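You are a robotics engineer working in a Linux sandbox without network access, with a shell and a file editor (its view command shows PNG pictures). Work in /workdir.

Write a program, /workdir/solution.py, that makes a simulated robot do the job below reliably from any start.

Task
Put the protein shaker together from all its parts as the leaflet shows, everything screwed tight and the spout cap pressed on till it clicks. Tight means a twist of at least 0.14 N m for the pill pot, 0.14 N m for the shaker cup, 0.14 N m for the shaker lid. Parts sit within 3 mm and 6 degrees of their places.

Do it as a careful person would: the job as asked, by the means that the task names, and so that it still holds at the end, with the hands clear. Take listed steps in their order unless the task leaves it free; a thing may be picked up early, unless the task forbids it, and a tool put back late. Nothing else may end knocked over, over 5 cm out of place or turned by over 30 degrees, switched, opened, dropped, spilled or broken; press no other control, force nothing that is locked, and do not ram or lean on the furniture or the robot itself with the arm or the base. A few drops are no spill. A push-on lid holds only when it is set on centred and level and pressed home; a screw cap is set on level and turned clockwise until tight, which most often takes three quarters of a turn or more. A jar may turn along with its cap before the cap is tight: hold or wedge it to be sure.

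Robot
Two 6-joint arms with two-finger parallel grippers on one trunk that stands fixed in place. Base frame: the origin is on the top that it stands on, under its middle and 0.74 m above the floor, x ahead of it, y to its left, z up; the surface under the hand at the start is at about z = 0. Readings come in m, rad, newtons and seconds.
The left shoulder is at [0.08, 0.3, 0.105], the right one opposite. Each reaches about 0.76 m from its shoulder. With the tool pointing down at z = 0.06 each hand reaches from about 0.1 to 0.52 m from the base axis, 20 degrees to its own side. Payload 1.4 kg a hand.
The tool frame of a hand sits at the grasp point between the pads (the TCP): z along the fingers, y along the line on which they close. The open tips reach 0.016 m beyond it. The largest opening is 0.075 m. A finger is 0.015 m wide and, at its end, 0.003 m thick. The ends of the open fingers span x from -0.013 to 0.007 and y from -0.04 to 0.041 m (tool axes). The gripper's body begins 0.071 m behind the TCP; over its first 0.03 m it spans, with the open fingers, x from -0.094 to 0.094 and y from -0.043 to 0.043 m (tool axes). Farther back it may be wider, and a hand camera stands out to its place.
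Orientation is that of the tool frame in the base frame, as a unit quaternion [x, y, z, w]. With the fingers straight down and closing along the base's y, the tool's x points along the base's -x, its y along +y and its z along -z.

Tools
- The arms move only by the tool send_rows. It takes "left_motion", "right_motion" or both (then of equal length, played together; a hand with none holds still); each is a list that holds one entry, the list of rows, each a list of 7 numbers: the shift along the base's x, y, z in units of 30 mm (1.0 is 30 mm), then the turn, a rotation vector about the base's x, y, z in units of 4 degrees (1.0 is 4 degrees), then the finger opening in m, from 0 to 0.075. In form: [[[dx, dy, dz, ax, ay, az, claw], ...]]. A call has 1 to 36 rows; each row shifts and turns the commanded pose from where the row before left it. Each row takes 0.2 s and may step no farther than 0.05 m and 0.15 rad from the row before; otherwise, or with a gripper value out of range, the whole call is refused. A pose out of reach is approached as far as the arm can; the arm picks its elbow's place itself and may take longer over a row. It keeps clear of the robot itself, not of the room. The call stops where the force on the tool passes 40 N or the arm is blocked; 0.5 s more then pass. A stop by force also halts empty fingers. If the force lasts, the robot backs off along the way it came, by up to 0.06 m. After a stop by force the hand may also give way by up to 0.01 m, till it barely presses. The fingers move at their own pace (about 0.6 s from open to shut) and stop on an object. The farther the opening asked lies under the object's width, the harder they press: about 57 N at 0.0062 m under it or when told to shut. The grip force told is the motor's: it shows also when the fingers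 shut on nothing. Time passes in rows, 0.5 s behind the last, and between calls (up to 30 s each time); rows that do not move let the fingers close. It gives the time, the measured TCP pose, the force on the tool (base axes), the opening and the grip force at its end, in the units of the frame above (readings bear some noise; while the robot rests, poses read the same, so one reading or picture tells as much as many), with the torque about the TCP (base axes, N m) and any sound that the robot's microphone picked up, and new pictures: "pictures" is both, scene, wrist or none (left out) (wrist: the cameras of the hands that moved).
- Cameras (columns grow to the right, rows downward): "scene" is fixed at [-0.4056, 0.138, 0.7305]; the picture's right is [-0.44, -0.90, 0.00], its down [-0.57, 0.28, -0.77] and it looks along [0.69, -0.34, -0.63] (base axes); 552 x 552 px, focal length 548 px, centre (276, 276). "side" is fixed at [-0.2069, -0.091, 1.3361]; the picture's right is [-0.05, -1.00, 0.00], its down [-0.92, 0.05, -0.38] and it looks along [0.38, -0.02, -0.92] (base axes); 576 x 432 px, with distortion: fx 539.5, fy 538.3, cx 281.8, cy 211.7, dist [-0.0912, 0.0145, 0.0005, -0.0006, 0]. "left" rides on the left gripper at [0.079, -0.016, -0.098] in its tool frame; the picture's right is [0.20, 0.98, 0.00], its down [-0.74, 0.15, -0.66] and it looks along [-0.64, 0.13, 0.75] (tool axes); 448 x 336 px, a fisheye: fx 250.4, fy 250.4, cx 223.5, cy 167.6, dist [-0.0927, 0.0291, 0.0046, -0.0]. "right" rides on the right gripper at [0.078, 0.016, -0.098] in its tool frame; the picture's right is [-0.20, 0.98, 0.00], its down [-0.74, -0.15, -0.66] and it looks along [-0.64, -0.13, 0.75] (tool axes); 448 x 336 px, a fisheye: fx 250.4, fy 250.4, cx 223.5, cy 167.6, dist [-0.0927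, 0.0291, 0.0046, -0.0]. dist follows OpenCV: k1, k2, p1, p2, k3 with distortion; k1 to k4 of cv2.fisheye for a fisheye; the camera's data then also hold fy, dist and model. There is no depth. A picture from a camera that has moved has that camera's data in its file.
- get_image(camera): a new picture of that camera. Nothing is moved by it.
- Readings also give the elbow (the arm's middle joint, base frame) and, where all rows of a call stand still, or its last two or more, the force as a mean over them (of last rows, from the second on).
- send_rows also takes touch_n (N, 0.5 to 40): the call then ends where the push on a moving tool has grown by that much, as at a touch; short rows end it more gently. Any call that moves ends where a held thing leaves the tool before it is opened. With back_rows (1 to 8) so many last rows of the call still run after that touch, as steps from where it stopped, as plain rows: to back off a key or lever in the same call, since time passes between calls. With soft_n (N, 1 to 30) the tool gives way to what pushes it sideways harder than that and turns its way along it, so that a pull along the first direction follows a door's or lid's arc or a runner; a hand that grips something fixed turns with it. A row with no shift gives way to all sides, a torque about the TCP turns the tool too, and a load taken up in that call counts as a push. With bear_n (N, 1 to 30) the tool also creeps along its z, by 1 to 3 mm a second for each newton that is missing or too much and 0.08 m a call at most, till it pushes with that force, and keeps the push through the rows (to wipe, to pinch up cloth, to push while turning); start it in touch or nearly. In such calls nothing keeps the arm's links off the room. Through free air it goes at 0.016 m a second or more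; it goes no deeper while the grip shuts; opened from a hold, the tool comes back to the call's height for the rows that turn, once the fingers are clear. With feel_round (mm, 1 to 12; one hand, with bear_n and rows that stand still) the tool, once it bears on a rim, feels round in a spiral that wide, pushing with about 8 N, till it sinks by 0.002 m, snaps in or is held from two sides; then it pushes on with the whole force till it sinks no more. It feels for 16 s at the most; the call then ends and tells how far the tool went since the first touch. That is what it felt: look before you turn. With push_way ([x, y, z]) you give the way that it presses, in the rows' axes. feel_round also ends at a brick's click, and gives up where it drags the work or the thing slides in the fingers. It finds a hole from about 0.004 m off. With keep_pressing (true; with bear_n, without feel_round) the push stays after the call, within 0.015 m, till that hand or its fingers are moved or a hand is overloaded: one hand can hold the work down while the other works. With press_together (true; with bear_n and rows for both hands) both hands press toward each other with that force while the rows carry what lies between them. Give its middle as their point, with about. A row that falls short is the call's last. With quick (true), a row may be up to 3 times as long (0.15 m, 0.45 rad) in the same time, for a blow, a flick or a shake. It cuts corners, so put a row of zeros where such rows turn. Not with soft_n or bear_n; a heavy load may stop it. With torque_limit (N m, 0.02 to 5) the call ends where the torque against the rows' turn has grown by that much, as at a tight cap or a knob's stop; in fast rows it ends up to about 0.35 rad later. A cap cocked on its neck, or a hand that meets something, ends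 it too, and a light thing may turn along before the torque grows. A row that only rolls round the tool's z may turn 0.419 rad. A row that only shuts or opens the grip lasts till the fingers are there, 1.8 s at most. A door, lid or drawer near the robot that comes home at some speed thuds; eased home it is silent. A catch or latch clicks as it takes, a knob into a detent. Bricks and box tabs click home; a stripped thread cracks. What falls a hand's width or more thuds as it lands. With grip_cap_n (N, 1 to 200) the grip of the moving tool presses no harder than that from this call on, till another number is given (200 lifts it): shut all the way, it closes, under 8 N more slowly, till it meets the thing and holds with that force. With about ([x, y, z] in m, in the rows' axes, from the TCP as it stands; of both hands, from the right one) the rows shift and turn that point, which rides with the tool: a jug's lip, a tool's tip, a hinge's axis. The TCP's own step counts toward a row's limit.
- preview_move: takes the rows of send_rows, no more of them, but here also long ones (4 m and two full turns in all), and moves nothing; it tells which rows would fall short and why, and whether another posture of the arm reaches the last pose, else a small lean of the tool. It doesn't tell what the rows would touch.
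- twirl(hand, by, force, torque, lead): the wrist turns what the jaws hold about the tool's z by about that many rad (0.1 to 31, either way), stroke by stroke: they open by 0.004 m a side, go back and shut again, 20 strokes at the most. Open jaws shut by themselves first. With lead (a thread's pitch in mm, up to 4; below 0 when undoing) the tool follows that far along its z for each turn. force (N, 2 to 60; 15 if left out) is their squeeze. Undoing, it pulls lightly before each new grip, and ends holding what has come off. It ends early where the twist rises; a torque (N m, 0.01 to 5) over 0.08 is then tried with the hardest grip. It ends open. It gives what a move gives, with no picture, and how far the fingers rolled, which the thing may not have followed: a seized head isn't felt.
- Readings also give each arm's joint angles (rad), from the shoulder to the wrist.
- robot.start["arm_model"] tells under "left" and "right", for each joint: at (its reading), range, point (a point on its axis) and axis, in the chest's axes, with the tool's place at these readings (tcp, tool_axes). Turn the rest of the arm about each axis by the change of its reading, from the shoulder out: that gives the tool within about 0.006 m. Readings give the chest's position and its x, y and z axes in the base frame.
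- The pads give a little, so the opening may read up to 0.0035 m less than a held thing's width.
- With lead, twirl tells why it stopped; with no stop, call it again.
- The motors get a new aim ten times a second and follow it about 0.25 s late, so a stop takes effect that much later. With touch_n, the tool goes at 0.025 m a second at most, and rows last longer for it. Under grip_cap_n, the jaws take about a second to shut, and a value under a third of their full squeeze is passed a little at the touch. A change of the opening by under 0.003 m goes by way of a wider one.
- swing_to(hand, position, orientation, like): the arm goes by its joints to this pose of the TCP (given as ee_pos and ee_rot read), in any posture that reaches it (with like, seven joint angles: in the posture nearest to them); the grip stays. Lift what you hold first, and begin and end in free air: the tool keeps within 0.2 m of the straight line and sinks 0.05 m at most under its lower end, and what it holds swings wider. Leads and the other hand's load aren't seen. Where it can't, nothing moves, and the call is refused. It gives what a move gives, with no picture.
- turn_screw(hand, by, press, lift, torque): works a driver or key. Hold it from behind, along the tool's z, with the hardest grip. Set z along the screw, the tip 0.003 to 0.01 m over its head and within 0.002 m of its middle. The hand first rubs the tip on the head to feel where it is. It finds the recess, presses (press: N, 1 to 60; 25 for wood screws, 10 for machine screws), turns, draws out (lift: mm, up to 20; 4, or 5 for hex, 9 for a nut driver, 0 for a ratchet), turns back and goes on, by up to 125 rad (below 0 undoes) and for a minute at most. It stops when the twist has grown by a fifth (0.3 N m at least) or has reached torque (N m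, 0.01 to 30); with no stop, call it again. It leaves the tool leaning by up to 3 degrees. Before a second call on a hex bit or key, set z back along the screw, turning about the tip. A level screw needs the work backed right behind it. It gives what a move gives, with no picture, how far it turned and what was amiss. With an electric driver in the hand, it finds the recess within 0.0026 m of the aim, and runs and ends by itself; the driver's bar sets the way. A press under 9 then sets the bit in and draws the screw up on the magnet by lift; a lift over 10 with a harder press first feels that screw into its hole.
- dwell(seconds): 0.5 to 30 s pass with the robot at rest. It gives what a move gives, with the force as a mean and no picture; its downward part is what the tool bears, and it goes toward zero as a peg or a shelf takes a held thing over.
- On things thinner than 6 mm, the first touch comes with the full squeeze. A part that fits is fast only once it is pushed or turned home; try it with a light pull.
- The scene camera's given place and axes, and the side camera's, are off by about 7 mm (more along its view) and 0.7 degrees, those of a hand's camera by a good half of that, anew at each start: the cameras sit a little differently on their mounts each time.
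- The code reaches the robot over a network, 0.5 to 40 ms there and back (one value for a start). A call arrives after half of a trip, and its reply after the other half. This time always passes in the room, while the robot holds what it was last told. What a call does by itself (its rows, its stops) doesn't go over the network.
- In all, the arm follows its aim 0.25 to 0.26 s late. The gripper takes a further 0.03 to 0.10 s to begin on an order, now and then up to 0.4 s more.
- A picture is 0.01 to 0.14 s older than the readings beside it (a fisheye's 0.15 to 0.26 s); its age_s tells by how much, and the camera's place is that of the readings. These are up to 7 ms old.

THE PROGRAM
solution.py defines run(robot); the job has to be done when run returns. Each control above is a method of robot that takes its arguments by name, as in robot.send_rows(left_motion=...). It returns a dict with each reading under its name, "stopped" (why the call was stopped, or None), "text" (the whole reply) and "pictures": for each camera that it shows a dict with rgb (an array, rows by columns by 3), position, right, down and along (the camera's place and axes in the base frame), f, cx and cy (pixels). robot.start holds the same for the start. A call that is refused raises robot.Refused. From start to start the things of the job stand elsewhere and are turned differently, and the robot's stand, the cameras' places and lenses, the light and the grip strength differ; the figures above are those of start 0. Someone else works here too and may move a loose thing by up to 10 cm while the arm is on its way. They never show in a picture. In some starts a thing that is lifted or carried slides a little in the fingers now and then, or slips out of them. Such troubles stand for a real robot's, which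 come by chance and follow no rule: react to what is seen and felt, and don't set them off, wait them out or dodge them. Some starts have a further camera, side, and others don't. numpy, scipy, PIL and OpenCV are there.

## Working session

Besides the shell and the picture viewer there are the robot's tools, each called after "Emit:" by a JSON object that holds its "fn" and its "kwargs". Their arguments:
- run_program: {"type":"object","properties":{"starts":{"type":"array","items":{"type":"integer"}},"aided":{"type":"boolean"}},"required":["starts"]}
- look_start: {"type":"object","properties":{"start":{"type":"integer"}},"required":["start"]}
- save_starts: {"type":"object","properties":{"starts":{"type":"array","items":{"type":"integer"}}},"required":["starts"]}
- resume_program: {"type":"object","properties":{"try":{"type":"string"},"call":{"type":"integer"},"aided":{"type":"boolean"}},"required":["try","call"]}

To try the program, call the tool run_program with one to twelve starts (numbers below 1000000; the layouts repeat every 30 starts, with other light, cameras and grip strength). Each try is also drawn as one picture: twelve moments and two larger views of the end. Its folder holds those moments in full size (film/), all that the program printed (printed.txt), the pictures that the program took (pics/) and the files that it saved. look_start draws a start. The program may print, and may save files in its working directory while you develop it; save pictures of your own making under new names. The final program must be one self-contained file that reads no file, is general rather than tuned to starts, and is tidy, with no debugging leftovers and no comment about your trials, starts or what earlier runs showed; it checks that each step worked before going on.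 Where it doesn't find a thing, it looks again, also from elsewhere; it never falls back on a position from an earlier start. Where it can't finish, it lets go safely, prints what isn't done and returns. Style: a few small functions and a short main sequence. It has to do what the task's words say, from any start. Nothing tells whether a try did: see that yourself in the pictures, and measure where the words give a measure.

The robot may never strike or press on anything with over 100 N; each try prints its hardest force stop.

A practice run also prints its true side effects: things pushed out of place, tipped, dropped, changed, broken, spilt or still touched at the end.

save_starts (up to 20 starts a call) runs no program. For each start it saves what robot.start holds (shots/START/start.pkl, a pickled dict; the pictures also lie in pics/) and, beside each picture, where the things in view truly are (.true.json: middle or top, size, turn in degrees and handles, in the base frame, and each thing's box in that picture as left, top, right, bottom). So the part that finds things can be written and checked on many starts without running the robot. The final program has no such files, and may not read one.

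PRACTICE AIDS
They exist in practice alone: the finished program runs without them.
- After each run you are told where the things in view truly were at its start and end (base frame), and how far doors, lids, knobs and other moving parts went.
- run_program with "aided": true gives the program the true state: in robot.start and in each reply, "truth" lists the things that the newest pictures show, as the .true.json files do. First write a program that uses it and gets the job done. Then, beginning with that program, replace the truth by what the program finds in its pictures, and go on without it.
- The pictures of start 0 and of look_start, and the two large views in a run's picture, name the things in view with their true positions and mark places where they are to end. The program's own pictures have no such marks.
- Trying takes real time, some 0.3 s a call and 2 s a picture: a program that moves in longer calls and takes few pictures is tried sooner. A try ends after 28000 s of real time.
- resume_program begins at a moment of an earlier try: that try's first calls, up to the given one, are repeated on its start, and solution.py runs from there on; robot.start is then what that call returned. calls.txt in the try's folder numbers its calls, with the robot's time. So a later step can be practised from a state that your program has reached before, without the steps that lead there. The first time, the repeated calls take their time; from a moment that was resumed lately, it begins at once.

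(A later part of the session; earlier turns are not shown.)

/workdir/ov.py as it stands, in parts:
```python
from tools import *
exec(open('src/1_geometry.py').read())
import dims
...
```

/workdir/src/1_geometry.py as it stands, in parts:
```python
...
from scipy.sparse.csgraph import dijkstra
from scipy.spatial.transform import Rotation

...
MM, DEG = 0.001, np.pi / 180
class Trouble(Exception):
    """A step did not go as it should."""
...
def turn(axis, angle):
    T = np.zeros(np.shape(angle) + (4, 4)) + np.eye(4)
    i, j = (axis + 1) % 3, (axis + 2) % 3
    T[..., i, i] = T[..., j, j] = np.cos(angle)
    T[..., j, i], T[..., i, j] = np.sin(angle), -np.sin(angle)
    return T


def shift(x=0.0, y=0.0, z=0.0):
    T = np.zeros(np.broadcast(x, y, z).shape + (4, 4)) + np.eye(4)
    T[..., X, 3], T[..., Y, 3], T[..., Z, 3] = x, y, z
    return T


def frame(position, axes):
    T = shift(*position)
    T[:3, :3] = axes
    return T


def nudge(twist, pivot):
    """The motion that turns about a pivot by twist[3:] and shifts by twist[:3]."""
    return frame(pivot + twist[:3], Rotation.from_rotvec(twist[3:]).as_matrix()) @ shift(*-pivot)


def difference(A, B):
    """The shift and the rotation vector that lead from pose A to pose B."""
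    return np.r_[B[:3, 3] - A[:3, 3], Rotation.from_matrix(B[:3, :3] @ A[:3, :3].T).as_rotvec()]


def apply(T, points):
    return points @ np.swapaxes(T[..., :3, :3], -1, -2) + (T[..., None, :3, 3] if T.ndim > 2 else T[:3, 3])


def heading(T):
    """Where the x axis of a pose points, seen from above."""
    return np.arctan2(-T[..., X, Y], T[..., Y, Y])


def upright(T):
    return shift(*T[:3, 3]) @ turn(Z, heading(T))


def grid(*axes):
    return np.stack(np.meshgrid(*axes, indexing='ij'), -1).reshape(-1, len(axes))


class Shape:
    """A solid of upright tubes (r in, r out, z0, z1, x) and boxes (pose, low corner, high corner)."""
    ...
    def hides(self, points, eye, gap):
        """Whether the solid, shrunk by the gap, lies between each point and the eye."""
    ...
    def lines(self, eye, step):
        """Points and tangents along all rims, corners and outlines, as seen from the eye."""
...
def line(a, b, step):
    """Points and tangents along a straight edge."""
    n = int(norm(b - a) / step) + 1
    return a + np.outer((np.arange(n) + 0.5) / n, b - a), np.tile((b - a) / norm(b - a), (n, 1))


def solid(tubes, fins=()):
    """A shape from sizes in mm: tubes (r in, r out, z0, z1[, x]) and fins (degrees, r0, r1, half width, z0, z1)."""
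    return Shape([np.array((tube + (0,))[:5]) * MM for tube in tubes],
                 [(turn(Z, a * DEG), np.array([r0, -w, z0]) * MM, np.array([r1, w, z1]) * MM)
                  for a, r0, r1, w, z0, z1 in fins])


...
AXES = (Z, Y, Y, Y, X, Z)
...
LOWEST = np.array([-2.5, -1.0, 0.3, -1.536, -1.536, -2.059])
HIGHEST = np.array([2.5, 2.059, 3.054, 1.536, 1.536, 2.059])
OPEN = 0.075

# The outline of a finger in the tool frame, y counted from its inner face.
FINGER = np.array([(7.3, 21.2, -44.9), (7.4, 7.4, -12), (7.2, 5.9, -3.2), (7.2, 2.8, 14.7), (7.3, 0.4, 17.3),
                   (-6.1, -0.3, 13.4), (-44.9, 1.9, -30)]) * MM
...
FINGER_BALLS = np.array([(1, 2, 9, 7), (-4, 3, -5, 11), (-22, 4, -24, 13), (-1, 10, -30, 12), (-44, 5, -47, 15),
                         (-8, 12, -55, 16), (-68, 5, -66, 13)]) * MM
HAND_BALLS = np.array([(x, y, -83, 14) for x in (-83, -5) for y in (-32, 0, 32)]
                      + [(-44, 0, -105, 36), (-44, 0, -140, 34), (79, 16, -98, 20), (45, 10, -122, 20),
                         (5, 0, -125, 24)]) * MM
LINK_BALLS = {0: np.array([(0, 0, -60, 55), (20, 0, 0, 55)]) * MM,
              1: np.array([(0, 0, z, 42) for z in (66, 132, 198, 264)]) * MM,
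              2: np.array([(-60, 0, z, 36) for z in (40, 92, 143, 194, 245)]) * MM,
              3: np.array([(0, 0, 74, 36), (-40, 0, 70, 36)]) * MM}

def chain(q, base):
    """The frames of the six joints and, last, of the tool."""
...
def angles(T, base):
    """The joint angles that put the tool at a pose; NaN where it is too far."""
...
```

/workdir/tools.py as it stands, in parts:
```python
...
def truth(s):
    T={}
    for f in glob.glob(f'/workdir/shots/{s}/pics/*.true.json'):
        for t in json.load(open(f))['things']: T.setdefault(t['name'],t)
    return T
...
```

View /workdir/v/a.png

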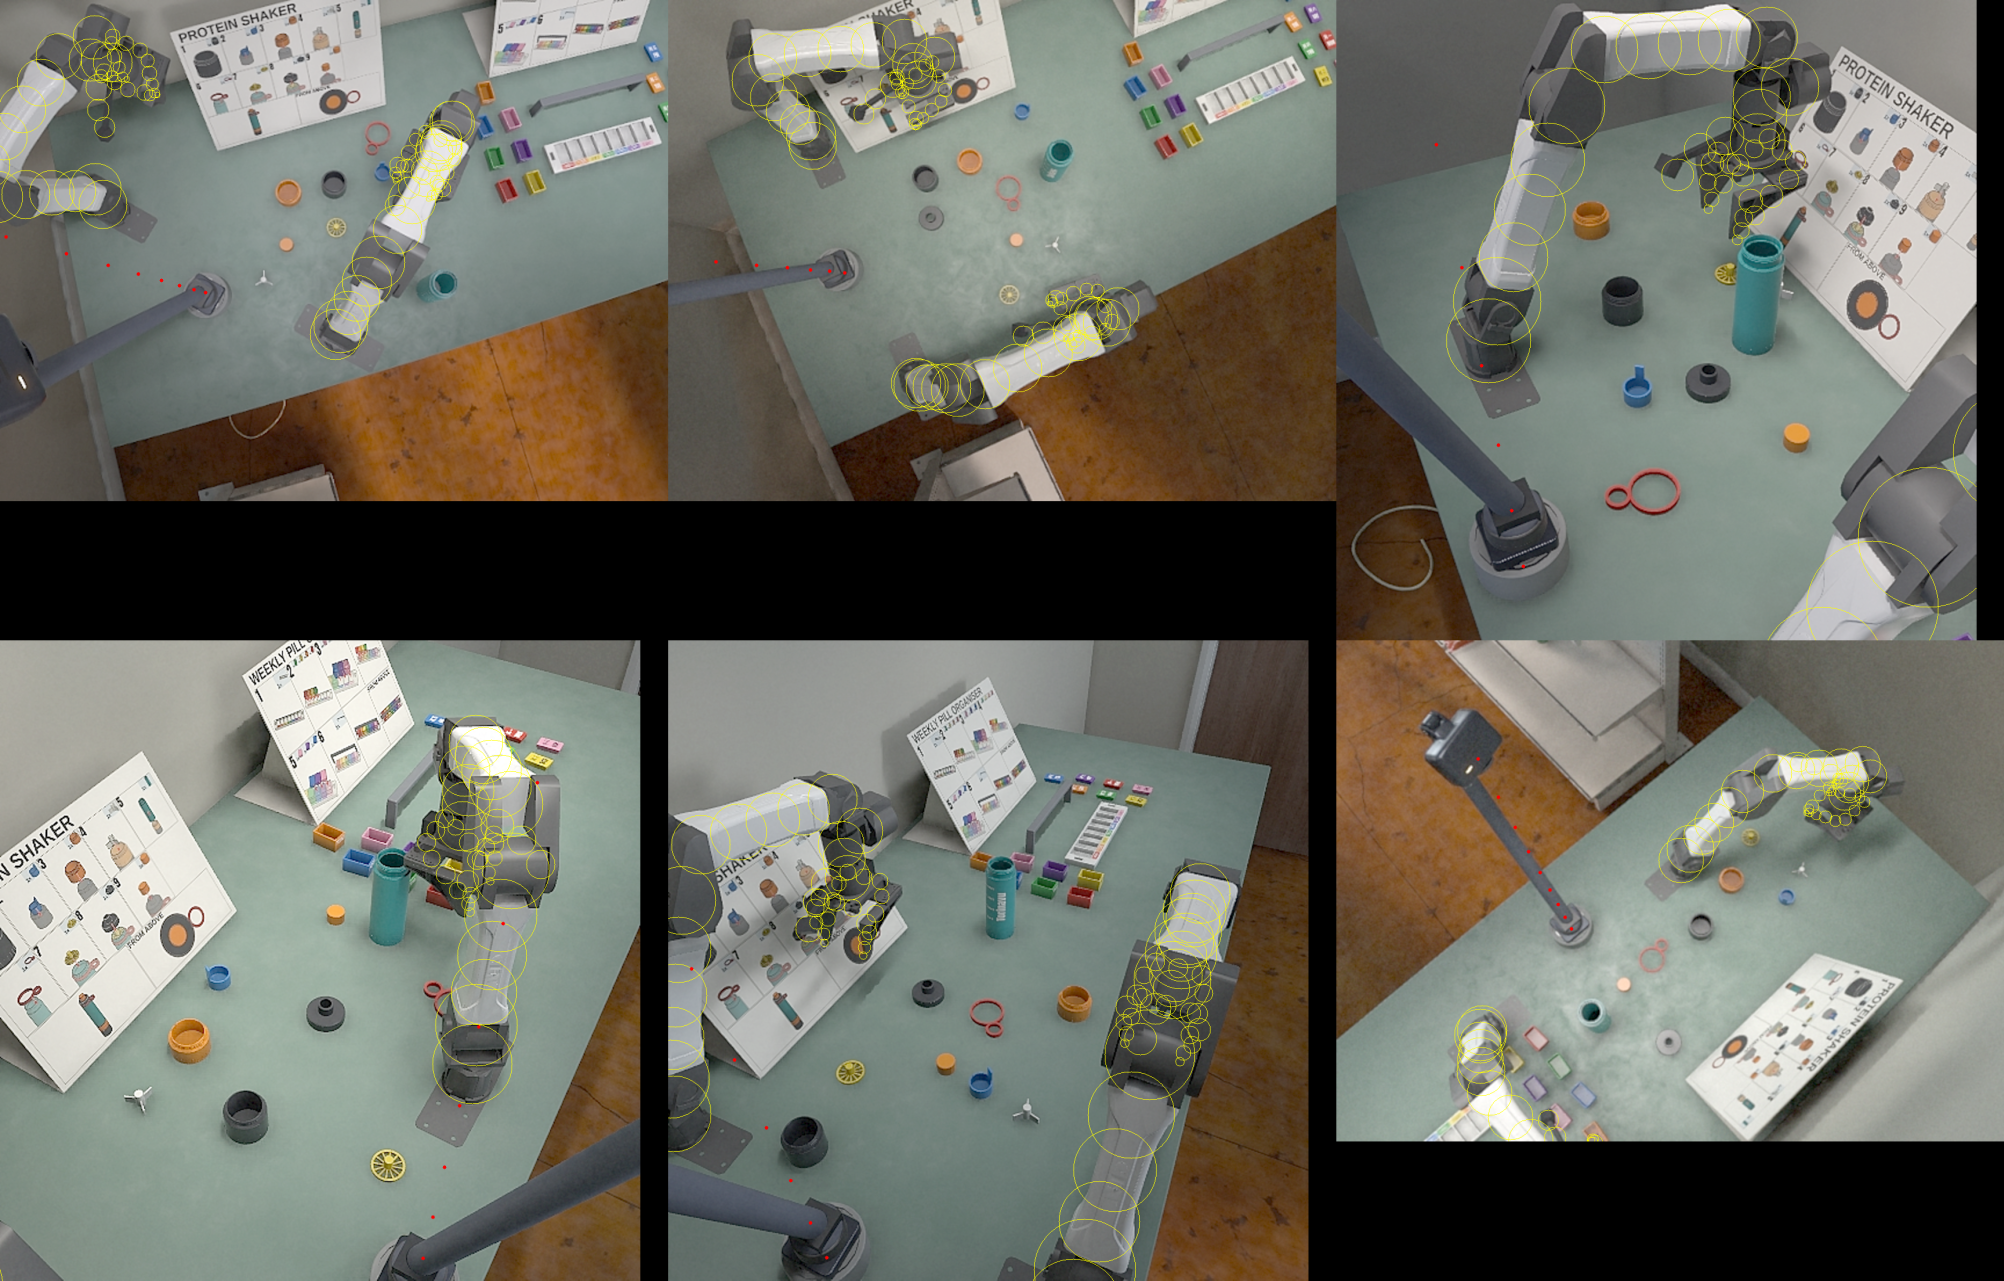

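```bash
cd /workdir && python3 - <<'EOF'
s=open('src/1_geometry.py').read()
s=s.replace("3: np.array([(0, 0, 74, 36), (-40, 0, 70, 36)]) * MM}","3: np.array([(0, 0, 74, 36), (-50, 0, 66, 40)]) * MM}")
s=s.replace("LINK_BALLS = {0: np.array([(0, 0, -60, 55), (20, 0, 0, 55)]) * MM,\n              1: np.array([(0, 0, z, 42) for z in (66, 132, 198, 264)]) * MM,","LINK_BALLS = {1: np.array([(0, 0, z, 42) for z in (0, 66, 132, 198, 264)]) * MM,")
s=s.replace("(79, 16, -98, 20), (45, 10, -122, 20),\n                         (5, 0, -125, 24)]","(79, 16, -98, 20), (92, 18, -114, 20),\n                         (45, 10, -122, 20), (5, 0, -125, 24)]")
open('src/1_geometry.py','w').write(s)
EOF
cat > src/2_parts.py <<'EOF'

# ---------------------------------------------------------------- the parts, in the leaflet's order

ROUND = np.arange(-180, 180, 15)


class Part:
    """A part standing upright. Sizes are given in mm and angles in degrees.

    seat: height of its foot in the finished shaker. grip: x, height and width of where it is held.
    sides: the headings that the hand may have against it. tilts: how far the hand may lean."""

    def __init__(self, name, shape, seat, grip, sides=ROUND, tilts=(0, 15, 30)):
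        self.name, self.shape, self.seat, self.tilts = name, shape, seat * MM, np.array(tilts) * DEG
        (self.grip_x, self.grip_z, self.width), self.sides = np.array(grip) * MM, np.array(sides) * DEG
        self.radius = max([shape.tubes[0, 1]] + [high[X] for _, _, high in shape.boxes])
        self.height = max([shape.tubes[:, 3].max()] + [high[Z] for _, _, high in shape.boxes])


POWDER_POT = Part('powder pot', solid([(23.4, 29, 0, 39.8), (23.4, 24.55, 39.8, 49), (0, 23.4, 0, 3)]), 0, (0, 34, 58))
SCOOP = Part('scoop', solid([(15.6, 18, 0, 19.7), (0, 15.6, 0, 2)], [(0, 15.5, 18, 6, 19.7, 43)]), 3, (15.5, 48, 12),
             sides=(0, 180), tilts=(0, 15))
PILL_POT = Part('pill pot', solid([(23, 29, 0, 28), (23, 24.6, 28, 37.3), (0, 23, 0, 11.5)]), 40, (0, 22, 58),
                tilts=(0,))
DIVIDER = Part('divider', solid([(0, 5.9, 0, 24.4)], [(a, 5.9, 22.1, 1.1, 0, 13.4) for a in (0, 120, 240)]), 51.5,
               (0, 32.5, 12), tilts=(0, 15))
CUP = Part('cup', solid([(23.8, 29, 0, 143.9), (23.8, 24.9, 143.9, 162), (20.9, 23.8, 150.4, 153.4)]), 68,
           (0, 128, 58), tilts=(20, 30, 40))
LOOP = Part('carry loop', solid([(25.8, 29.5, 0, 7.3), (10.8, 14.6, 0, 7.3, 41.1)]), 212, (0, 19.5, 59),
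            sides=(-30, -15, 0, 15, 30, 150, 165, 180, 195, 210), tilts=(22, 30, 40))
GRID = Part('mixing grid', solid([(19, 22, 0, 5), (0, 5.7, 0, 20)]), 221.4, (0, 25.5, 11.5), tilts=(25, 32, 40))
LID = Part('lid', solid([(8.7, 29, 0, 13.7), (8.7, 11, 13.7, 31)]), 220, (0, 35, 22), tilts=(28, 34, 40))
CAP = Part('spout cap', solid([(0, 15, 0, 20)]), 234, (0, 24, 30), tilts=(28, 34, 40))
PARTS = [POWDER_POT, SCOOP, PILL_POT, DIVIDER, CUP, LOOP, GRID, LID, CAP]
SCREWED = (PILL_POT, CUP, LID)


def stack(parts):
    """The first parts put together, as one part that is held by the last of its vessels."""
    vessels = [part for part in parts if part in (POWDER_POT,) + SCREWED]
    shape = Shape(np.vstack([part.shape.tubes + [0, 0, part.seat, part.seat, 0] for part in vessels]))
    top = vessels[-1]
    return Part('shaker', shape, 0, np.array([0, top.seat + top.grip_z, top.width]) / MM, tilts=top.tilts / DEG)


def grasps(x, z, sides, tilt):
    """Poses of the tool on an upright thing, with the lowest bit of the pads on its middle."""
    return shift(x) @ turn(Z, sides) @ shift(0.002 - 0.012 * np.sin(tilt), 0, z) @ turn(Y, np.pi - tilt)

EOF
cat > src/3_vision.py <<'EOF'

# ---------------------------------------------------------------- fitting shapes to pictures

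Sighting = namedtuple('Sighting', 'pose score height doubt')


def camera_pose(picture):
    u, _, vt = np.linalg.svd(np.array([picture['right'], picture['down'], picture['along']]).T)
    return frame(picture['position'], u @ vt)


class View:
    """One picture with its lens and its camera's pose."""

    def __init__(self, picture, pose=None):
        self.pose = camera_pose(picture) if pose is None else pose
        self.f = np.array([picture['f'], picture.get('fy', picture['f'])])
        self.centre = np.array([picture['cx'], picture['cy']], float)
        self.k, self.fisheye = np.array(picture.get('dist', np.zeros(5))), picture.get('model') == 'fisheye'
        self.image = cv2.GaussianBlur(picture['rgb'].astype(np.float32), (0, 0), 0.6)
        self.gx, self.gy = (cv2.Sobel(self.image, cv2.CV_32F, 1 - k, k, scale=1 / 8) for k in (0, 1))
        self.noise = float(np.median(norm(self.gx, axis=2))) + 0.3
        self.free = np.pad(np.ones(np.subtract(self.image.shape[:2], 4), np.float32), 2)

    @property
    def eye(self):
        return self.pose[:3, 3]

    def project(self, points):
        v, k = (points - self.eye) @ self.pose[:3, :3], self.k
        r = np.hypot(v[..., X], v[..., Y]) + 1e-12
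        t = np.arctan2(r, v[..., Z]) if self.fisheye else r / np.maximum(v[..., Z], 1e-3)
        s = t**2 if self.fisheye else np.minimum(t**2, 1)
        bent = t * (1 + s * (k[0] + s * (k[1] + s * k[2] * self.fisheye)))
        return v[..., :2] * (bent / r)[..., None] * self.f + self.centre

    def at(self, image, uv):
        where = np.asarray(uv, np.float32).reshape(len(uv), -1, 2)
        return cv2.remap(image, where, None, cv2.INTER_LINEAR).reshape(uv.shape[:-1] + image.shape[2:])

    def normals(self, points, tangents):
        t = self.project(points + 1e-4 * tangents) - self.project(points)
        return t[..., ::-1] * [-1, 1] / (norm(t, axis=-1, keepdims=True) + 1e-12)

    def edge(self, uv, n):
        """How strong the picture's edge is across the normals n."""
        gx, gy = self.at(self.gx, uv), self.at(self.gy, uv)
        across = norm(gx * n[..., :1] + gy * n[..., 1:], axis=-1)
        return np.maximum(across - norm(gy * n[..., :1] - gx * n[..., 1:], axis=-1), 0)

    def support(self, points, normals, shifts):
        """How well the picture's edges bear out an outline, for each of many shifts of it."""
        some = slice(None, None, len(points) // 70 + 1)
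        e = self.edge(self.project(points[some] + shifts[:, None]), normals[some])
        return (e / (e + 6 * self.noise)).mean(1)

    def match(self, points, normals, reach):
        """Pixels along each normal to the best edge within reach, and that edge's weight."""
        s = np.arange(-reach - 0.5, reach + 0.6, 0.5)
        e = self.edge(self.project(points)[:, None] + s[:, None] * normals[:, None], normals[:, None])
        inner = e[:, 1:-1]
        worth = ((inner >= e[:, :-2]) & (inner > e[:, 2:])) * inner**2 / (inner**2 + (4 * self.noise)**2)
        i, k = np.arange(len(e)), np.argmax(worth * np.exp(-(s[1:-1] / reach)**2), 1)
        a, b, c = e[i, k], e[i, k + 1], e[i, k + 2]
        return s[k + 1] + np.clip(0.25 * (a - c) / (a - 2 * b + c - 1e-9), -0.25, 0.25), worth[i, k]


def outline(view, shape, pose, others=()):
    """The edges of a shape that neither itself nor other shapes hide: points, and their normals in the picture."""
    eye = apply(inv(pose), view.eye)
    points, tangents = shape.lines(eye, 3 * norm(eye) / view.f[0])
    shown = ~shape.hides(points, eye, 0.3 * MM)
    points = apply(pose, points)
    for other, where in others:
        shown &= ~other.hides(apply(inv(where), points), apply(inv(where), view.eye), -0.3 * MM)
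    shown &= view.at(view.free, view.project(points)) > 0.5
    return points[shown], view.normals(points[shown], tangents[shown] @ pose[:3, :3].T)


def refine(view, edges, pose, pivot, leeway):
    """Moves a pose till the edges that belong to it lie on the picture's.

    Gives the pose, the share of the edges that were found, and the covariance of its twist about the pivot."""
    prior, moved = np.diag(np.array(leeway)**-2.0), np.zeros(6)
    for reach in (3, 3, 2, 2, 1.5, 1.5):
        points, normals = edges(pose)
        if len(points) < 12:
            return pose, 0.0, inv(prior)
        off, found = view.match(points, normals, reach)
        uv, middle = view.project(points), apply(pose, pivot)
        J = np.stack([((view.project(points + 1e-5 * e) - uv) * normals).sum(1) / 1e-5 for e in np.eye(3)], 1)
        J, step = np.c_[J, np.cross(points - middle, J)], np.zeros(6)
        for _ in range(3):
            weight = found / (1 + (3 * (off - J @ step) / reach)**2)
            doubt = inv(J.T @ (J * weight[:, None]) + prior)
            step = doubt @ (J.T @ (weight * off) - prior @ moved)
        pose, moved = nudge(step, middle) @ pose, moved + step
    return pose, weight.mean(), doubt


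def fit(view, shape, pose, spread, others=(), lean=0.05):
    """Finds a shape within about spread of a pose."""
    points, normals = outline(view, shape, pose, others)
    if len(points) < 12:
        return Sighting(pose, 0.0, 0.0, None)
    ray = points.mean(0) - view.eye
    axes = np.linalg.svd(ray[None])[2]
    across = np.linspace(-spread, spread, 2 * min(int(0.7 * spread * view.f[0] / norm(ray)) + 1, 18) + 1)
    shifts = grid(np.linspace(-spread, spread, 5), across, across) @ axes
    best = shifts[np.argmax(view.support(points, normals, shifts) * (1 - 0.05 * norm(shifts, axis=1) / spread))]
    height = apply(inv(pose), points)[:, Z].mean()
    pose, score, doubt = refine(view, lambda T: outline(view, shape, T, others), shift(*best) @ pose,
                                np.array([0, 0, height]), [spread] * 3 + [lean, lean, 0.3])
    return Sighting(pose, score, height, doubt[:5, :5])


def find_mount(picture, tool, opening):
    """The pose of a hand's camera in the tool frame, set right by where it sees its own fingers."""
    view = View(picture, inv(tool) @ camera_pose(picture))
    fingers = [(FINGER + [0, opening / 2, 0]) * [1, side, 1] for side in (-1, 1)]
    points, tangents = map(np.vstack, zip(*(line(a, b, MM) for f in fingers for a, b in zip(f, f[1:]))))
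    shifts = grid(*[np.arange(-13, 14) * MM] * 3)
    start = shift(*shifts[np.argmax(view.support(points, view.normals(points, tangents), shifts))])
    pose, score, _ = refine(view, lambda T: (apply(T, points), view.normals(apply(T, points), tangents)), start,
                            np.zeros(3), [0.004] * 3 + [0.003] * 3)
    return inv(pose) @ view.pose, score

EOF
cat > src/5_arm.py <<'EOF'

# ---------------------------------------------------------------- the arms

STIFFNESS = np.array([150, 150, 150, 12, 12, 12])


class Arm:
    """One arm. Its poses are true ones: the errors of its joints' readings, as far as known, are allowed for."""

    def __init__(self, robot, name, errors):
        self.robot, self.name, self.errors, self.side = robot, name, errors, 1 if name == 'left' else -1
        self.base, self.reply, self.opening = shift(0.06, 0.3 * self.side, 0.1053), robot.start, OPEN
        self.aim, self.load, self.held = self.reading, None, None
        self.mount, _ = find_mount(robot.start['pictures'][name], self.reading, self.read('width'))

    def read(self, what):
        return np.array(self.reply[f'{self.name}_{what}'])

    @property
    def reading(self):
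        return frame(self.read('ee_pos'), Rotation.from_quat(self.read('ee_rot')).as_matrix())

    @property
    def q(self):
        q = angles(self.reading, self.base)
        return q + self.error(q)

    @property
    def pose(self):
        return chain(self.q, self.base)[-1]

    def error(self, q):
        """True less read angles: an offset for each joint, and the sag of the wrist."""
        return self.errors[:6] + np.multiply.outer(self.errors[6] * np.sin(q[..., 1:4].sum(-1)), np.eye(6)[3])

    def solve(self, poses):
        """The true angles for poses of the tool; NaN where they are out of reach."""
        q = angles(poses, self.base)
        read = q - self.error(q)
        return np.where(np.all((read > LOWEST + 0.04) & (read < HIGHEST - 0.04), -1, keepdims=True), q, np.nan)

    def jacobian(self, q, point):
        """How a point that rides with the tool shifts, and how it turns, with each joint."""
        joints = [(T[:3, axis], T[:3, 3]) for T, axis in zip(chain(q, self.base), AXES)]
        return np.array([np.r_[np.cross(axis, point - origin), axis] for axis, origin in joints]).T

    def balls(self, q, opening):
        """Centres and radii of balls that cover the arm and what it carries."""
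        fingers = [(FINGER_BALLS + [0, opening / 2, 0, 0]) * [1, side, 1, 1] for side in (-1, 1)]
        hand = [HAND_BALLS * [1, -self.side, 1, 1]] + fingers
        if self.load:
            cover = cover_of(self.load)
            hand.append(np.c_[apply(self.held, cover[:, :3]), cover[:, 3]])
        frames, links = chain(q, self.base), {**LINK_BALLS, 6: np.vstack(hand)}
        return (np.concatenate([apply(frames[k], b[:, :3]) for k, b in links.items()], -2),
                np.concatenate([b[:, 3] for b in links.values()]))

    def send(self, aims, rest=1, pressing=False, **options):
        """Plays read poses as rows, and then rests. Raises Trouble if the arm is stopped or falls short."""
        steps = [difference(A, B) / ([0.03] * 3 + [4 * DEG] * 3) for A, B in zip([self.aim, *aims], aims)]
        rows = [[*map(float, step), float(self.opening)] for step in steps + [np.zeros(6)] * rest]
        self.aim = aims[-1] if len(aims) else self.aim
        for first in range(0, len(rows), 36):
            self.reply = self.robot.send_rows(**{f'{self.name}_motion': [rows[first:first + 36]]}, **options)
            if self.reply['stopped'] or 'out of reach' in self.reply['text']:
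                self.aim = self.reading
                raise Trouble(f"the {self.name} arm stopped: {self.reply['stopped'] or 'out of reach'}")
        off = difference(self.aim, self.reading)
        if not pressing and (norm(off[:3]) > 0.006 or norm(off[3:]) > 0.04):
            self.aim = self.reading

    def follow(self, path, pace=1.0, push=0.0, **options):
        """Goes through closely spaced true angles. With push, the tool bears down with that many newtons."""
        if np.isnan(path).any():
            raise Trouble(f'the {self.name} arm cannot reach')
        poses = chain(path, self.base)[-1]
        bearing = np.array([-push * self.jacobian(q, T[:3, 3])[Z] / STIFFNESS for q, T in zip(path, poses)])
        path = np.vstack([angles(self.aim, self.base), (path - self.error(path) + bearing)[1:]])
        poses = chain(path, self.base)[-1]
        steps = np.array([difference(A, B) for A, B in zip(poses, poses[1:])])
        effort = np.maximum(norm(steps[:, :3], axis=1) / 0.035, norm(steps[:, 3:], axis=1) / 0.125) / pace
        done = np.r_[0, np.cumsum(effort + 1e-9)]
        marks = np.linspace(0, done[-1], int(done[-1]) + 2)[1:]
        path = np.stack([np.interp(marks, done, joint) for joint in path.T], 1)
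        self.send(chain(path, self.base)[-1], pressing=push > 0, **options)

    def glide(self, pose, **options):
        """Goes to a pose on a straight line."""
        start = self.pose
        twist = difference(start, pose)
        poses = np.array([nudge(s * twist, start[:3, 3]) @ start for s in np.linspace(0, 1, 12)])
        self.follow(angles(poses, self.base), **options)

    def grip(self, opening, force=200, **options):
        self.opening = min(opening, OPEN)
        self.send([], pressing=True, grip_cap_n=force, **options)

    def view(self):
        """A new picture from the hand's camera, and the fingers as shapes that hide things in it."""
        self.reply = self.robot.send_rows(**{f'{self.name}_motion': [[[0.0] * 6 + [float(self.opening)]]]},
                                          pictures='wrist')
        view, y = View(self.reply['pictures'][self.name], self.pose @ self.mount), self.read('width') / 2
        boxes = [(np.diag([1, side, 1, 1]), np.array(low) * MM + [0, y, 0], np.array(high) * MM + [0, y, 0])
                 for side in (-1, 1) for low, high in (((-9, 0, -12), (8, 6, 17)), ((-35, 0, -90), (8, 20, -12)))]
        return view, [(Shape(boxes=boxes), self.pose)]


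def cover_of(part):
    """Balls (x, y, z, radius) that cover a part."""
    heights = np.linspace(0.01, max(part.height - 0.015, 0.01), int(part.height / 0.025) + 1)
    return np.array([(0, 0, z, part.radius) for z in heights]
                    + [(x, 0, z1 / 2, r1) for _, r1, _, z1, x in part.shape.tubes if x])

EOF
```

```text
(no output)
```

```bash
cd /workdir && cat > src/6_bench.py <<'EOF'

# ---------------------------------------------------------------- what is known of the bench

class Bench:
    """The arms and all that stands round them.

    A Kalman filter keeps the errors of the arms' joints and the places of the parts, from what the hands see."""

    def __init__(self, robot):
        self.robot, self.state = robot, np.zeros(14 + 2 * len(PARTS))
        self.doubt = np.diag(np.r_[np.tile([1.5, 1.5, 1.5, 1.5, 1.5, 3, 0.5], 2) * DEG, np.ones(2 * len(PARTS))]**2)
        self.arms = [Arm(robot, name, self.state[7 * k:7 * k + 7]) for k, name in enumerate(('left', 'right'))]
        self.shaker, self.standing, self.done = stack(PARTS[:1]), {}, 1

    def other(self, arm):
        return self.arms[arm is self.arms[0]]

    def slot(self, part):
        return 14 + 2 * (PARTS.index(part) if part in PARTS else 0) + np.arange(2)

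    def pose(self, part):
        return shift(*self.state[self.slot(part)]) @ turn(Z, self.standing[part])

    def note(self, part, pose, doubt):
        """Takes a part to stand at a pose, and forgets where it stood."""
        k = self.slot(part)
        self.doubt[k], self.doubt[:, k] = 0, 0
        self.state[k], self.doubt[k, k], self.standing[part] = pose[:2, 3], doubt**2, heading(pose)

    def sensitivity(self, arm, part, point):
        """How the place and the lean that an arm sees of a part depend on the state."""
        H, J = np.zeros((5, len(self.state))), arm.jacobian(arm.q, point)[:5]
        H[:, 7 * self.arms.index(arm) + np.arange(7)] = -np.c_[J, J[:, 3] * np.sin(arm.q[1:4].sum())]
        H[[X, Y], self.slot(part)] = 1
        return H

    def learn(self, arm, part, seen):
        """Takes in a sighting of a part that stands on the table, unless it cannot be one."""
        point = apply(seen.pose, np.array([0, 0, seen.height]))
        H = self.sensitivity(arm, part, point)
        miss = np.r_[point - self.pose(part)[:3, 3] - [0, 0, seen.height], -seen.pose[Y, Z], seen.pose[X, Z]]
        noise = seen.doubt + np.diag([0.0008**2] * 3 + [0.008**2] * 2)
        weights = inv(H @ self.doubt @ H.T + noise)
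        if miss @ weights @ miss > 25:
            return False
        gain = self.doubt @ H.T @ weights
        self.state += gain @ miss
        self.doubt -= gain @ H @ self.doubt
        self.standing[part] = self.standing[part] if part.round else heading(seen.pose)
        return True

    def look(self, arm, near=0.4):
        """Measures the parts that the hand's camera sees where they are thought to be, and names them."""
        view, hiding = arm.view()
        seen = []
        self.doubt[range(14), range(14)] += (0.03 * DEG)**2
        for part in sorted(self.standing, key=lambda p: norm(self.pose(p)[:3, 3] - view.eye)):
            pose = self.pose(part)
            if norm(pose[:3, 3] + [0, 0, part.height] - view.eye) < near:
                H = self.sensitivity(arm, part, pose[:3, 3])[:3]
                spread = 0.004 + 2 * np.sqrt(np.trace(H @ self.doubt @ H.T))
                others = hiding + [(p.shape, self.pose(p)) for p in self.standing if p is not part]
                sighting = fit(view, part.shape, pose, min(spread, 0.03), others)
                if sighting.score > 0.3 and self.learn(arm, part, sighting):
                    seen.append(part)
                    view.pose = arm.pose @ arm.mount
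        return seen

    def room(self, arm, q, opening=OPEN, skip=(), floor=-0.03, other=None):
        """How far the arm keeps from everything at the angles q; -1 where they are NaN."""
        room, valid = np.full(q.shape[:-1], -1.0), ~np.isnan(q).any(-1)
        centres, radii = arm.balls(q[valid], opening)
        posts = np.array([(-0.01, 0, 0.05, 0.7)] + [(*ball[:2], ball[3], part.height) for part in self.standing
                                                    if part not in skip for ball in self.footprint(part)])
        aside = np.hypot(centres[..., X, None] - posts[:, X], centres[..., Y, None] - posts[:, Y]) - posts[:, 2]
        above = centres[..., Z, None] - posts[:, 3]
        gaps = np.where(np.minimum(aside, above) > 0, np.hypot(aside, above), np.maximum(aside, above)).min(-1)
        gaps = np.minimum.reduce([gaps, centres[..., Z] - floor, self.surroundings.distance(centres)])
        partner = self.other(arm)
        places, sizes = partner.balls(partner.q if other is None else other, partner.opening)
        gaps = np.minimum(gaps, (cdist(centres.reshape(-1, 3), places) - sizes).min(1).reshape(gaps.shape))
        room[valid] = (gaps - radii).min(-1)
        return room

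    def footprint(self, part):
        cover = cover_of(part)
        cover = cover[np.unique(cover[:, X], return_index=True)[1]]
        return np.c_[apply(self.pose(part), cover[:, :3]), cover[:, 3]]


# ---------------------------------------------------------------- getting about

def stations(arm):
    """Angles of the arm with the hand well above the table."""
    bearing, reach, z, tilt, swing = grid(np.arange(-100, 101, 20) * DEG, [0.16, 0.24, 0.32, 0.4], [0.15, 0.24, 0.33],
                                          np.array([0, 20, 45]) * DEG, np.array([-60, 0, 60]) * DEG).T
    q = arm.solve(shift(*arm.base[:2, 3], z) @ turn(Z, bearing) @ shift(reach) @ turn(Z, swing) @ turn(Y, np.pi - tilt))
    return q[~np.isnan(q).any(1)]


def route(bench, arm, goal):
    """Closely spaced angles from where the arm is to the goal, on a short way that keeps clear."""
    def room(q):
        return bench.room(arm, q, arm.opening if not arm.load else arm.load.width, floor=0.02)

    def walk(a, b):
        return np.linspace(nodes[a], nodes[b], int(np.abs(nodes[a] - nodes[b]).max() / 0.06) + 2)

    def toll(a, b):
        gap = room(walk(a, b))
        gone = np.linspace(0, cost[a, b], len(gap))
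        least = np.minimum(0.012, np.minimum(gap[0] + 0.02 * gone, gap[-1] + 0.02 * gone[::-1]) - 0.003)
        return np.inf if (gap < least).any() else cost[a, b] * (1 + 4 * np.exp(-gap / 0.02).mean())

    ends = np.array([arm.q, goal])
    raised = arm.solve(shift(z=np.array([0.04, 0.08, 0.12]))[:, None] @ chain(ends, arm.base)[-1]).reshape(-1, 6)
    free = stations(arm)
    free = free[np.argsort(cdist(free, ends).sum(1))]
    free = free[room(free) > 0.025]
    nodes = np.vstack([ends, raised[room(raised) > 0], free[:25], free[25::8]])
    cost, known = cdist(nodes * LEVERS, nodes * LEVERS) + 0.1, set()
    while True:
        total, before = dijkstra(cost, indices=1, return_predecessors=True)
        if np.isinf(total[0]):
            raise Trouble(f'no free way for the {arm.name} arm')
        way = [0]
        while way[-1] != 1:
            way.append(before[way[-1]])
        legs = list(zip(way, way[1:]))
        if known.issuperset(legs):
            return np.vstack([walk(a, b) for a, b in legs])
        for a, b in set(legs) - known:
            cost[a, b] = cost[b, a] = toll(a, b)
            known |= {(a, b), (b, a)}


def travel(bench, arm, pose):
    goal = arm.solve(pose)
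    if np.isnan(goal).any():
        raise Trouble(f'the {arm.name} arm cannot reach')
    if np.abs(goal - arm.q).max() > 0.02:
        arm.follow(route(bench, arm, goal), pace=0.8 if arm.load else 1.0)


def resting_place(bench, arm):
    """Angles at which the arm is folded up, clear of things and out of the other's way."""
    bearing, z = grid(np.arange(-90, 91, 10) * DEG, [0.24, 0.3]).T
    q = arm.solve(shift(*arm.base[:2, 3], z) @ turn(Z, bearing) @ shift(0.19) @ turn(Y, np.pi - 35 * DEG))
    return q[np.argmax(np.minimum(bench.room(arm, q), 0.05) - 0.02 * np.abs(bearing - 0.3 * arm.side) - 0.02 * z)]


def park(bench, arm):
    travel(bench, arm, chain(resting_place(bench, arm), arm.base)[-1])

EOF
python3 - <<'EOF'
s=open('/workdir/src/1_geometry.py').read()
s=s.replace("from scipy.spatial.transform","from scipy.spatial.distance import cdist\nfrom scipy.spatial.transform")
s=s.replace("OPEN = 0.075\n","LEVERS = np.array([1, 1, 1, 0.6, 0.6, 0.5])\nOPEN = 0.075\n")
open('/workdir/src/1_geometry.py','w').write(s)
s=open('/workdir/src/2_parts.py').read()
s=s.replace("        self.height = max(","        self.round = not shape.boxes and not shape.tubes[:, 4].any()\n        self.height = max(")
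open('/workdir/src/2_parts.py','w').write(s)
EOF
cat > src/7_task.py <<'EOF'

# ---------------------------------------------------------------- choosing how to do a step

Plan = namedtuple('Plan', 'room arm tilt side')
ENOUGH, AMPLE = 0.004, 0.02
HOLDS = {CUP: (0.054, (65,)), LID: (0.08, (65, 75)), CAP: (0.08, (65, 75))}


def rise(part):
    """How far above its grip the open hand is clear of a part."""
    return max(part.height - part.grip_z + 0.035, 0.045)


def room_from_above(bench, arm, poses, part, skip):
    """The room that the hand has at poses of a grip on a part, and on its way down to them."""
    q = arm.solve(np.stack([poses, shift(z=rise(part)) @ poses]))
    return bench.room(arm, q, min(part.width + 0.02, OPEN), skip, other=arm.partner_rest).min(0)


def pick_rooms(bench, arm, part, tilt):
    return room_from_above(bench, arm, bench.pose(part) @ grasps(part.grip_x, part.grip_z, part.sides, tilt), part, [part])


def seat_rooms(bench, arm, part, tilt):
    """The room at each heading of the hand as it holds a part on the shaker; to screw it, over a short stroke."""
    seat = shift(*bench.pose(bench.shaker)[:2, 3], part.seat + 0.01)
    rooms = room_from_above(bench, arm, seat @ grasps(0, part.grip_z, ROUND * DEG, tilt), part, [part, bench.shaker])
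    return np.min([np.roll(rooms, k) for k in range(-2, 3)], 0) if part in SCREWED else rooms


def hold_poses(arm, foot, z, tilts):
    """Poses of the hand as it holds a vessel from the side, and as it stands back before that."""
    bearing = np.arctan2(*(foot - arm.base)[[Y, X], 3])
    side, tilt = grid(bearing + np.arange(-50, 51, 10) * DEG, np.array(tilts) * DEG).T
    poses = shift(*foot[:3, 3]) @ grasps(0, z, side, tilt)
    return poses, shift(-0.06 * np.cos(side), -0.06 * np.sin(side), 0.015) @ poses, np.abs(side - bearing)


def best_hold(bench, arm, foot, z, tilts, skip, other=None):
    poses, backs, swing = hold_poses(arm, foot, z, tilts)
    rooms = bench.room(arm, arm.solve(np.stack([poses, backs])), skip=skip, other=other).min(0)
    k = np.argmax(np.minimum(rooms, AMPLE) - 0.005 * swing)
    return rooms[k], poses[k], backs[k]


def plan(bench, part):
    """The arm and the grip that leave the most room for bringing a part to the shaker, and the room without fetching."""
    plans, at_shaker = [], -1
    for arm in bench.arms:
        helper = bench.other(arm)
        holding = best_hold(bench, helper, bench.pose(bench.shaker), *HOLDS[part], [part, bench.shaker],
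                            helper.partner_rest)[0] if part in HOLDS else 1
        for tilt in part.tilts if holding > -1 else ():
            seating, rooms = min(seat_rooms(bench, arm, part, tilt).max(), holding), pick_rooms(bench, arm, part, tilt)
            k = np.argmax(np.minimum(rooms, AMPLE) - 0.003 * swing_of(arm, bench.pose(part), part.sides))
            plans.append(Plan(min(seating, rooms[k], AMPLE) - 0.01 * (tilt - part.tilts[0]), arm, tilt, part.sides[k]))
            at_shaker = max(at_shaker, seating)
    return max(plans, key=lambda p: p.room, default=Plan(-1, None, 0, 0)), at_shaker


def swing_of(arm, pose, sides):
    """How far headings of the hand, counted from a pose's, are from pointing away from the shoulder."""
    return np.abs((heading(pose) + sides - np.arctan2(*(pose - arm.base)[[Y, X], 3]) + np.pi) % (2 * np.pi) - np.pi)


def site_worth(bench, site):
    """How well the steps that are left could be done with the shaker at a site."""
    bench.note(bench.shaker, site, 0.01)
    shaker, standing, worth = bench.shaker, dict(bench.standing), 0.0
    for k in range(bench.done, len(PARTS)):
        best, at_shaker = plan(bench, PARTS[k])
        worth += max(best.room, -0.02) if at_shaker > ENOUGH else -1
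        del bench.standing[PARTS[k]], bench.standing[bench.shaker]
        bench.shaker = stack(PARTS[:k + 1])
        bench.standing[bench.shaker] = 0.0
        if worth < -0.5:
            break
    bench.shaker, bench.standing = shaker, standing
    del bench.standing[shaker]
    return worth


# ---------------------------------------------------------------- handling

def pick(bench, arm, part, tilt, side):
    """Looks at a part from close by, grips it and lifts it."""
    grip, arm.opening = grasps(part.grip_x, part.grip_z, side, tilt), min(part.width + 0.02, OPEN)
    travel(bench, arm, shift(z=rise(part)) @ bench.pose(part) @ grip)
    if part not in bench.look(arm, near=0.25):
        raise Trouble(f'the {part.name} is not where it was')
    pose = bench.pose(part)
    arm.glide(shift(z=rise(part) - 0.012) @ pose @ grip, rest=0)
    arm.glide(pose @ grip, pace=0.4)
    arm.grip(0)
    if not -0.005 < arm.read('width') - part.width < 0.002:
        raise Trouble(f'the fingers missed the {part.name}')
    arm.load, arm.held = part, inv(arm.pose) @ pose
    del bench.standing[part]
    arm.glide(shift(z=rise(part)) @ pose @ grip, pace=0.5)
    sight_load(bench, arm, arm)


def sight_load(bench, arm, eye, against=None):
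    """Measures how a part sits in the hand; with against, in relation to that thing in the same picture."""
    view, hiding = eye.view()
    load = arm.pose @ arm.held
    near = [(against.shape, bench.pose(against))] if against else []
    seen = fit(view, arm.load.shape, load, 0.006, hiding + near, lean=0.02)
    if seen.score < 0.3:
        raise Trouble(f'the {arm.load.name} is not seen in the hand')
    off = np.zeros(3)
    if against:
        base = fit(view, against.shape, bench.pose(against), 0.008, hiding + [(arm.load.shape, seen.pose)], lean=0.02)
        if base.score < 0.3:
            raise Trouble(f'the {against.name} is not where it was')
        top = np.array([0, 0, against.height - 0.005])
        off = apply(bench.pose(against), top) - apply(base.pose, top)
    arm.held = inv(arm.pose) @ shift(*off) @ seen.pose


def carry(arm, foot, heading_of_hand):
    """The pose of the tool that sets the load upright with its foot at a point."""
    pose = shift(*foot) @ inv(arm.held)
    return shift(*foot) @ turn(Z, heading_of_hand - heading(pose)) @ inv(arm.held)


def let_go(arm, gap=0.016):
    part, arm.load = arm.load, None
    arm.grip(part.width + gap)
    arm.glide(shift(z=rise(part)) @ arm.pose, pace=0.5)


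def take_hold(bench, arm, pose, back, part, where):
    """Grips a vessel from the side, going by a close look at it."""
    arm.opening = OPEN
    travel(bench, arm, back)
    view, hiding = arm.view()
    seen = fit(view, part.shape, where, 0.012, hiding)
    if seen.score < 0.3:
        raise Trouble(f'the {part.name} is not where it was')
    point = np.array([0, 0, (pose - where)[Z, 3]])
    off = shift(*(apply(seen.pose, point) - apply(where, point)))
    arm.glide(off @ back, rest=0)
    arm.glide(off @ pose, pace=0.4)
    arm.grip(0, 30)
    if abs(arm.read('width') - 0.057) > 0.003:
        raise Trouble(f'the fingers missed the {part.name}')


def give_up_hold(arm):
    arm.grip(OPEN)
    arm.glide(shift(-0.06 * np.cos(heading(arm.pose)), -0.06 * np.sin(heading(arm.pose)), 0.015) @ arm.pose, pace=0.5)

EOF
cat > src/dev.py <<'EOF'

# ================================================================ practice only
import pickle, time as _time, traceback
np.set_printoptions(precision=1, suppress=True, linewidth=200)
LOG = []
TN = {'scoop': 'powder scoop', 'divider': 'pill divider', 'cup': 'shaker cup', 'lid': 'shaker lid', 'shaker': 'powder pot'}
TRUTH = {}
class Spy:
    def __init__(s, robot):
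        s.robot, s.start, s.Refused = robot, robot.start, robot.Refused
        s.keep('start', {}, robot.start)
    def keep(s, name, kw, r):
        LOG.append((name, kw, r))
        for t in r.get('truth') or []: TRUTH[t['name']] = t
        x = [l for l in r['text'].split('\n') if not l.startswith(('left_', 'right_', 'chest', 'time', 'right joints', 'left joints', 'truth'))]
        if x and name != 'start': print(f'   #{len(LOG)-1} TEXT', ' / '.join(x)[:300])
        return r
    def __getattr__(s, name):
        return lambda **kw: s.keep(name, kw, getattr(s.robot, name)(**kw))
def true_pose(part):
    t = TRUTH[TN.get(part.name, part.name)]; yaw = np.radians(t['yaw'] + 90 * (part is DIVIDER))
    return shift(*t['centre'][:2], t['foot_top_z'][0]) @ turn(Z, yaw) @ shift(-{LOOP: 0.013, DIVIDER: 0.005}.get(part, 0))
def tshow(*parts):
    if TRUTH: print('      true', ' | '.join(f"{p.name} {true_pose(p)[:3,3]*1e3} yaw {TRUTH[TN.get(p.name,p.name)]['yaw']} tilt {TRUTH[TN.get(p.name,p.name)]['tilt']}" for p in parts))
def status(arm, tag=''):
    d = difference(arm.aim, arm.reading)
    print(f'   #{len(LOG)-1} {arm.name[0]} {tag} p', arm.pose[:3, 3] * 1e3, 'hd %.1f' % np.degrees(heading(arm.pose)), 'e', d[:3] * 1e3, np.degrees(d[3:]), 'F', arm.read('force'), 'T', arm.read('ft_torque').tolist(), 'w', arm.read('width'), arm.read('grasp_force'))
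_run = run
def run(robot):
    t = _time.process_time()
    try: _run(Spy(robot))
    except Exception: print(traceback.format_exc()[-900:])
    print('calls', len(LOG), 'cpu %.0f' % (_time.process_time() - t))
    if not globals().get('REPLAY'): pickle.dump(LOG, open('log.pkl', 'wb'))
EOF
cat > src/aided.py <<'EOF'

class Surroundings:
    def __init__(self):
        t = TRUTH['leaflet']
        self.leaflet = shift(*t['centre'][:2]) @ turn(Z, np.radians(t['yaw'] + 90)) @ shift(-0.0965)
        self.pods = np.array([t['centre'] for n, t in TRUTH.items() if 'pod' in n] + [[9, 9, 0]])
    def distance(self, c):
        x, y, z = np.moveaxis(apply(inv(self.leaflet), c.reshape(-1, 3)).reshape(c.shape), -1, 0)
        board = np.maximum.reduce([(0.13 * z - 0.265 * x) / 0.295, z - 0.265, y - 0.21])
        pods = cdist(c.reshape(-1, 3), self.pods).min(1).reshape(x.shape) - 0.035
        return np.minimum.reduce([board - 0.01, 0.19 - x, pods, 0.6 - y])

def survey(bench):
    bench.surroundings = Surroundings()
    for part in [bench.shaker] + PARTS[1:]:
        if TN.get(part.name, part.name) in TRUTH: bench.note(part, true_pose(part) @ shift(0.004, -0.004), 0.01)
    for arm in bench.arms: park(bench, arm)
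    for arm in bench.arms:
        been = [arm.q]
        for _ in range(6):
            q = stations(arm); q = q[bench.room(arm, q, floor=0.05) > 0.04]
            cam = chain(q, arm.base)[-1] @ arm.mount
            P = apply(inv(cam), np.array([bench.pose(p)[:3, 3] for p in bench.standing]))
            d = norm(P, axis=-1); inside = (np.abs(np.arctan2(P[..., 0], P[..., 2])) < 0.8) & (np.abs(np.arctan2(P[..., 1], P[..., 2])) < 0.58) & (d < 0.4)
            k = np.argmax(np.sqrt((inside / d**2).sum(1)) * cdist(q, been).min(1))
            been.append(q[k]); arm.follow(route(bench, arm, q[k]))
            seen = bench.look(arm)
            for part in PARTS[1:]:
                if part not in bench.standing and TN.get(part.name, part.name) in TRUTH: bench.note(part, true_pose(part), 0.01)
            print(arm.name, np.degrees(q[k]), len(seen), 'off', np.degrees(arm.errors))
        park(bench, arm)
    print('sd', np.degrees(np.sqrt(np.diag(bench.doubt)[:14])))
    print('err', [((bench.pose(p) - true_pose(p))[:2, 3] * 1e3).round(1).tolist() for p in bench.standing])
    for arm in bench.arms: bench.other(arm).partner_rest = arm.q
EOF
cat > src/x.py <<'EOF'
def run(robot):
    bench = Bench(robot)
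    survey(bench)
    for part in PARTS[1:]:
        b, a = plan(bench, part); print(part.name, '%.3f %.3f' % (b.room, a), b.arm and b.arm.name, np.degrees([b.tilt, b.side]))
EOF
cat > build.sh <<'EOF'
#!/bin/bash
# ./build.sh extra files -> solution.py
cd /workdir; cat src/[1-7]_*.py "$@" > solution.py; python3 -m py_compile solution.py
EOF
chmod +x build.sh; ./build.sh src/aided.py src/x.py src/dev.py
cat > fake.py <<'EOF'
# kinematic dry run without pictures
import sys; from tools import *
class Fake:
    Refused=ValueError
    def __init__(s,k):
        s.start=load(k); s.start['truth']=list(truth(k).values()); s.r=dict(s.start); s.r['text']=''
    def send_rows(s,**kw):
        r=dict(s.r)
        for h in ('left','right'):
            for row in kw.get(h+'_motion',[[]])[0]:
                assert np.linalg.norm(row[:3])*.03<.05 and np.linalg.norm(row[3:6])*np.radians(4)<.15,row
                r[h+'_ee_pos']=np.array(r[h+'_ee_pos'])+np.array(row[:3])*.03
                r[h+'_ee_rot']=(Rotation.from_rotvec(np.radians(4)*np.array(row[3:6]))*Rotation.from_quat(r[h+'_ee_rot'])).as_quat()
        s.r=r; return r
REPLAY=True
exec(open('solution.py').read())
Bench.look=lambda s,a,near=0:list(s.standing)
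for k in sys.argv[1:]: TRUTH.clear(); LOG.clear(); print('start',k); run(Fake(int(k)))
EOF
python3 fake.py 4 0
```

```text
start 4
   #1 TEXT 
   #2 TEXT 
Traceback (most recent call last):
  File "<string>", line 834, in run
  File "<string>", line 801, in run
  File "<string>", line 789, in survey
ValueError: attempt to get argmax of an empty sequence

calls 3 cpu 1
start 0
   #1 TEXT 
   #2 TEXT 
Traceback (most recent call last):
  File "<string>", line 834, in run
  File "<string>", line 801, in run
  File "<string>", line 789, in survey
ValueError: attempt to get argmax of an empty sequence

calls 3 cpu 1
```

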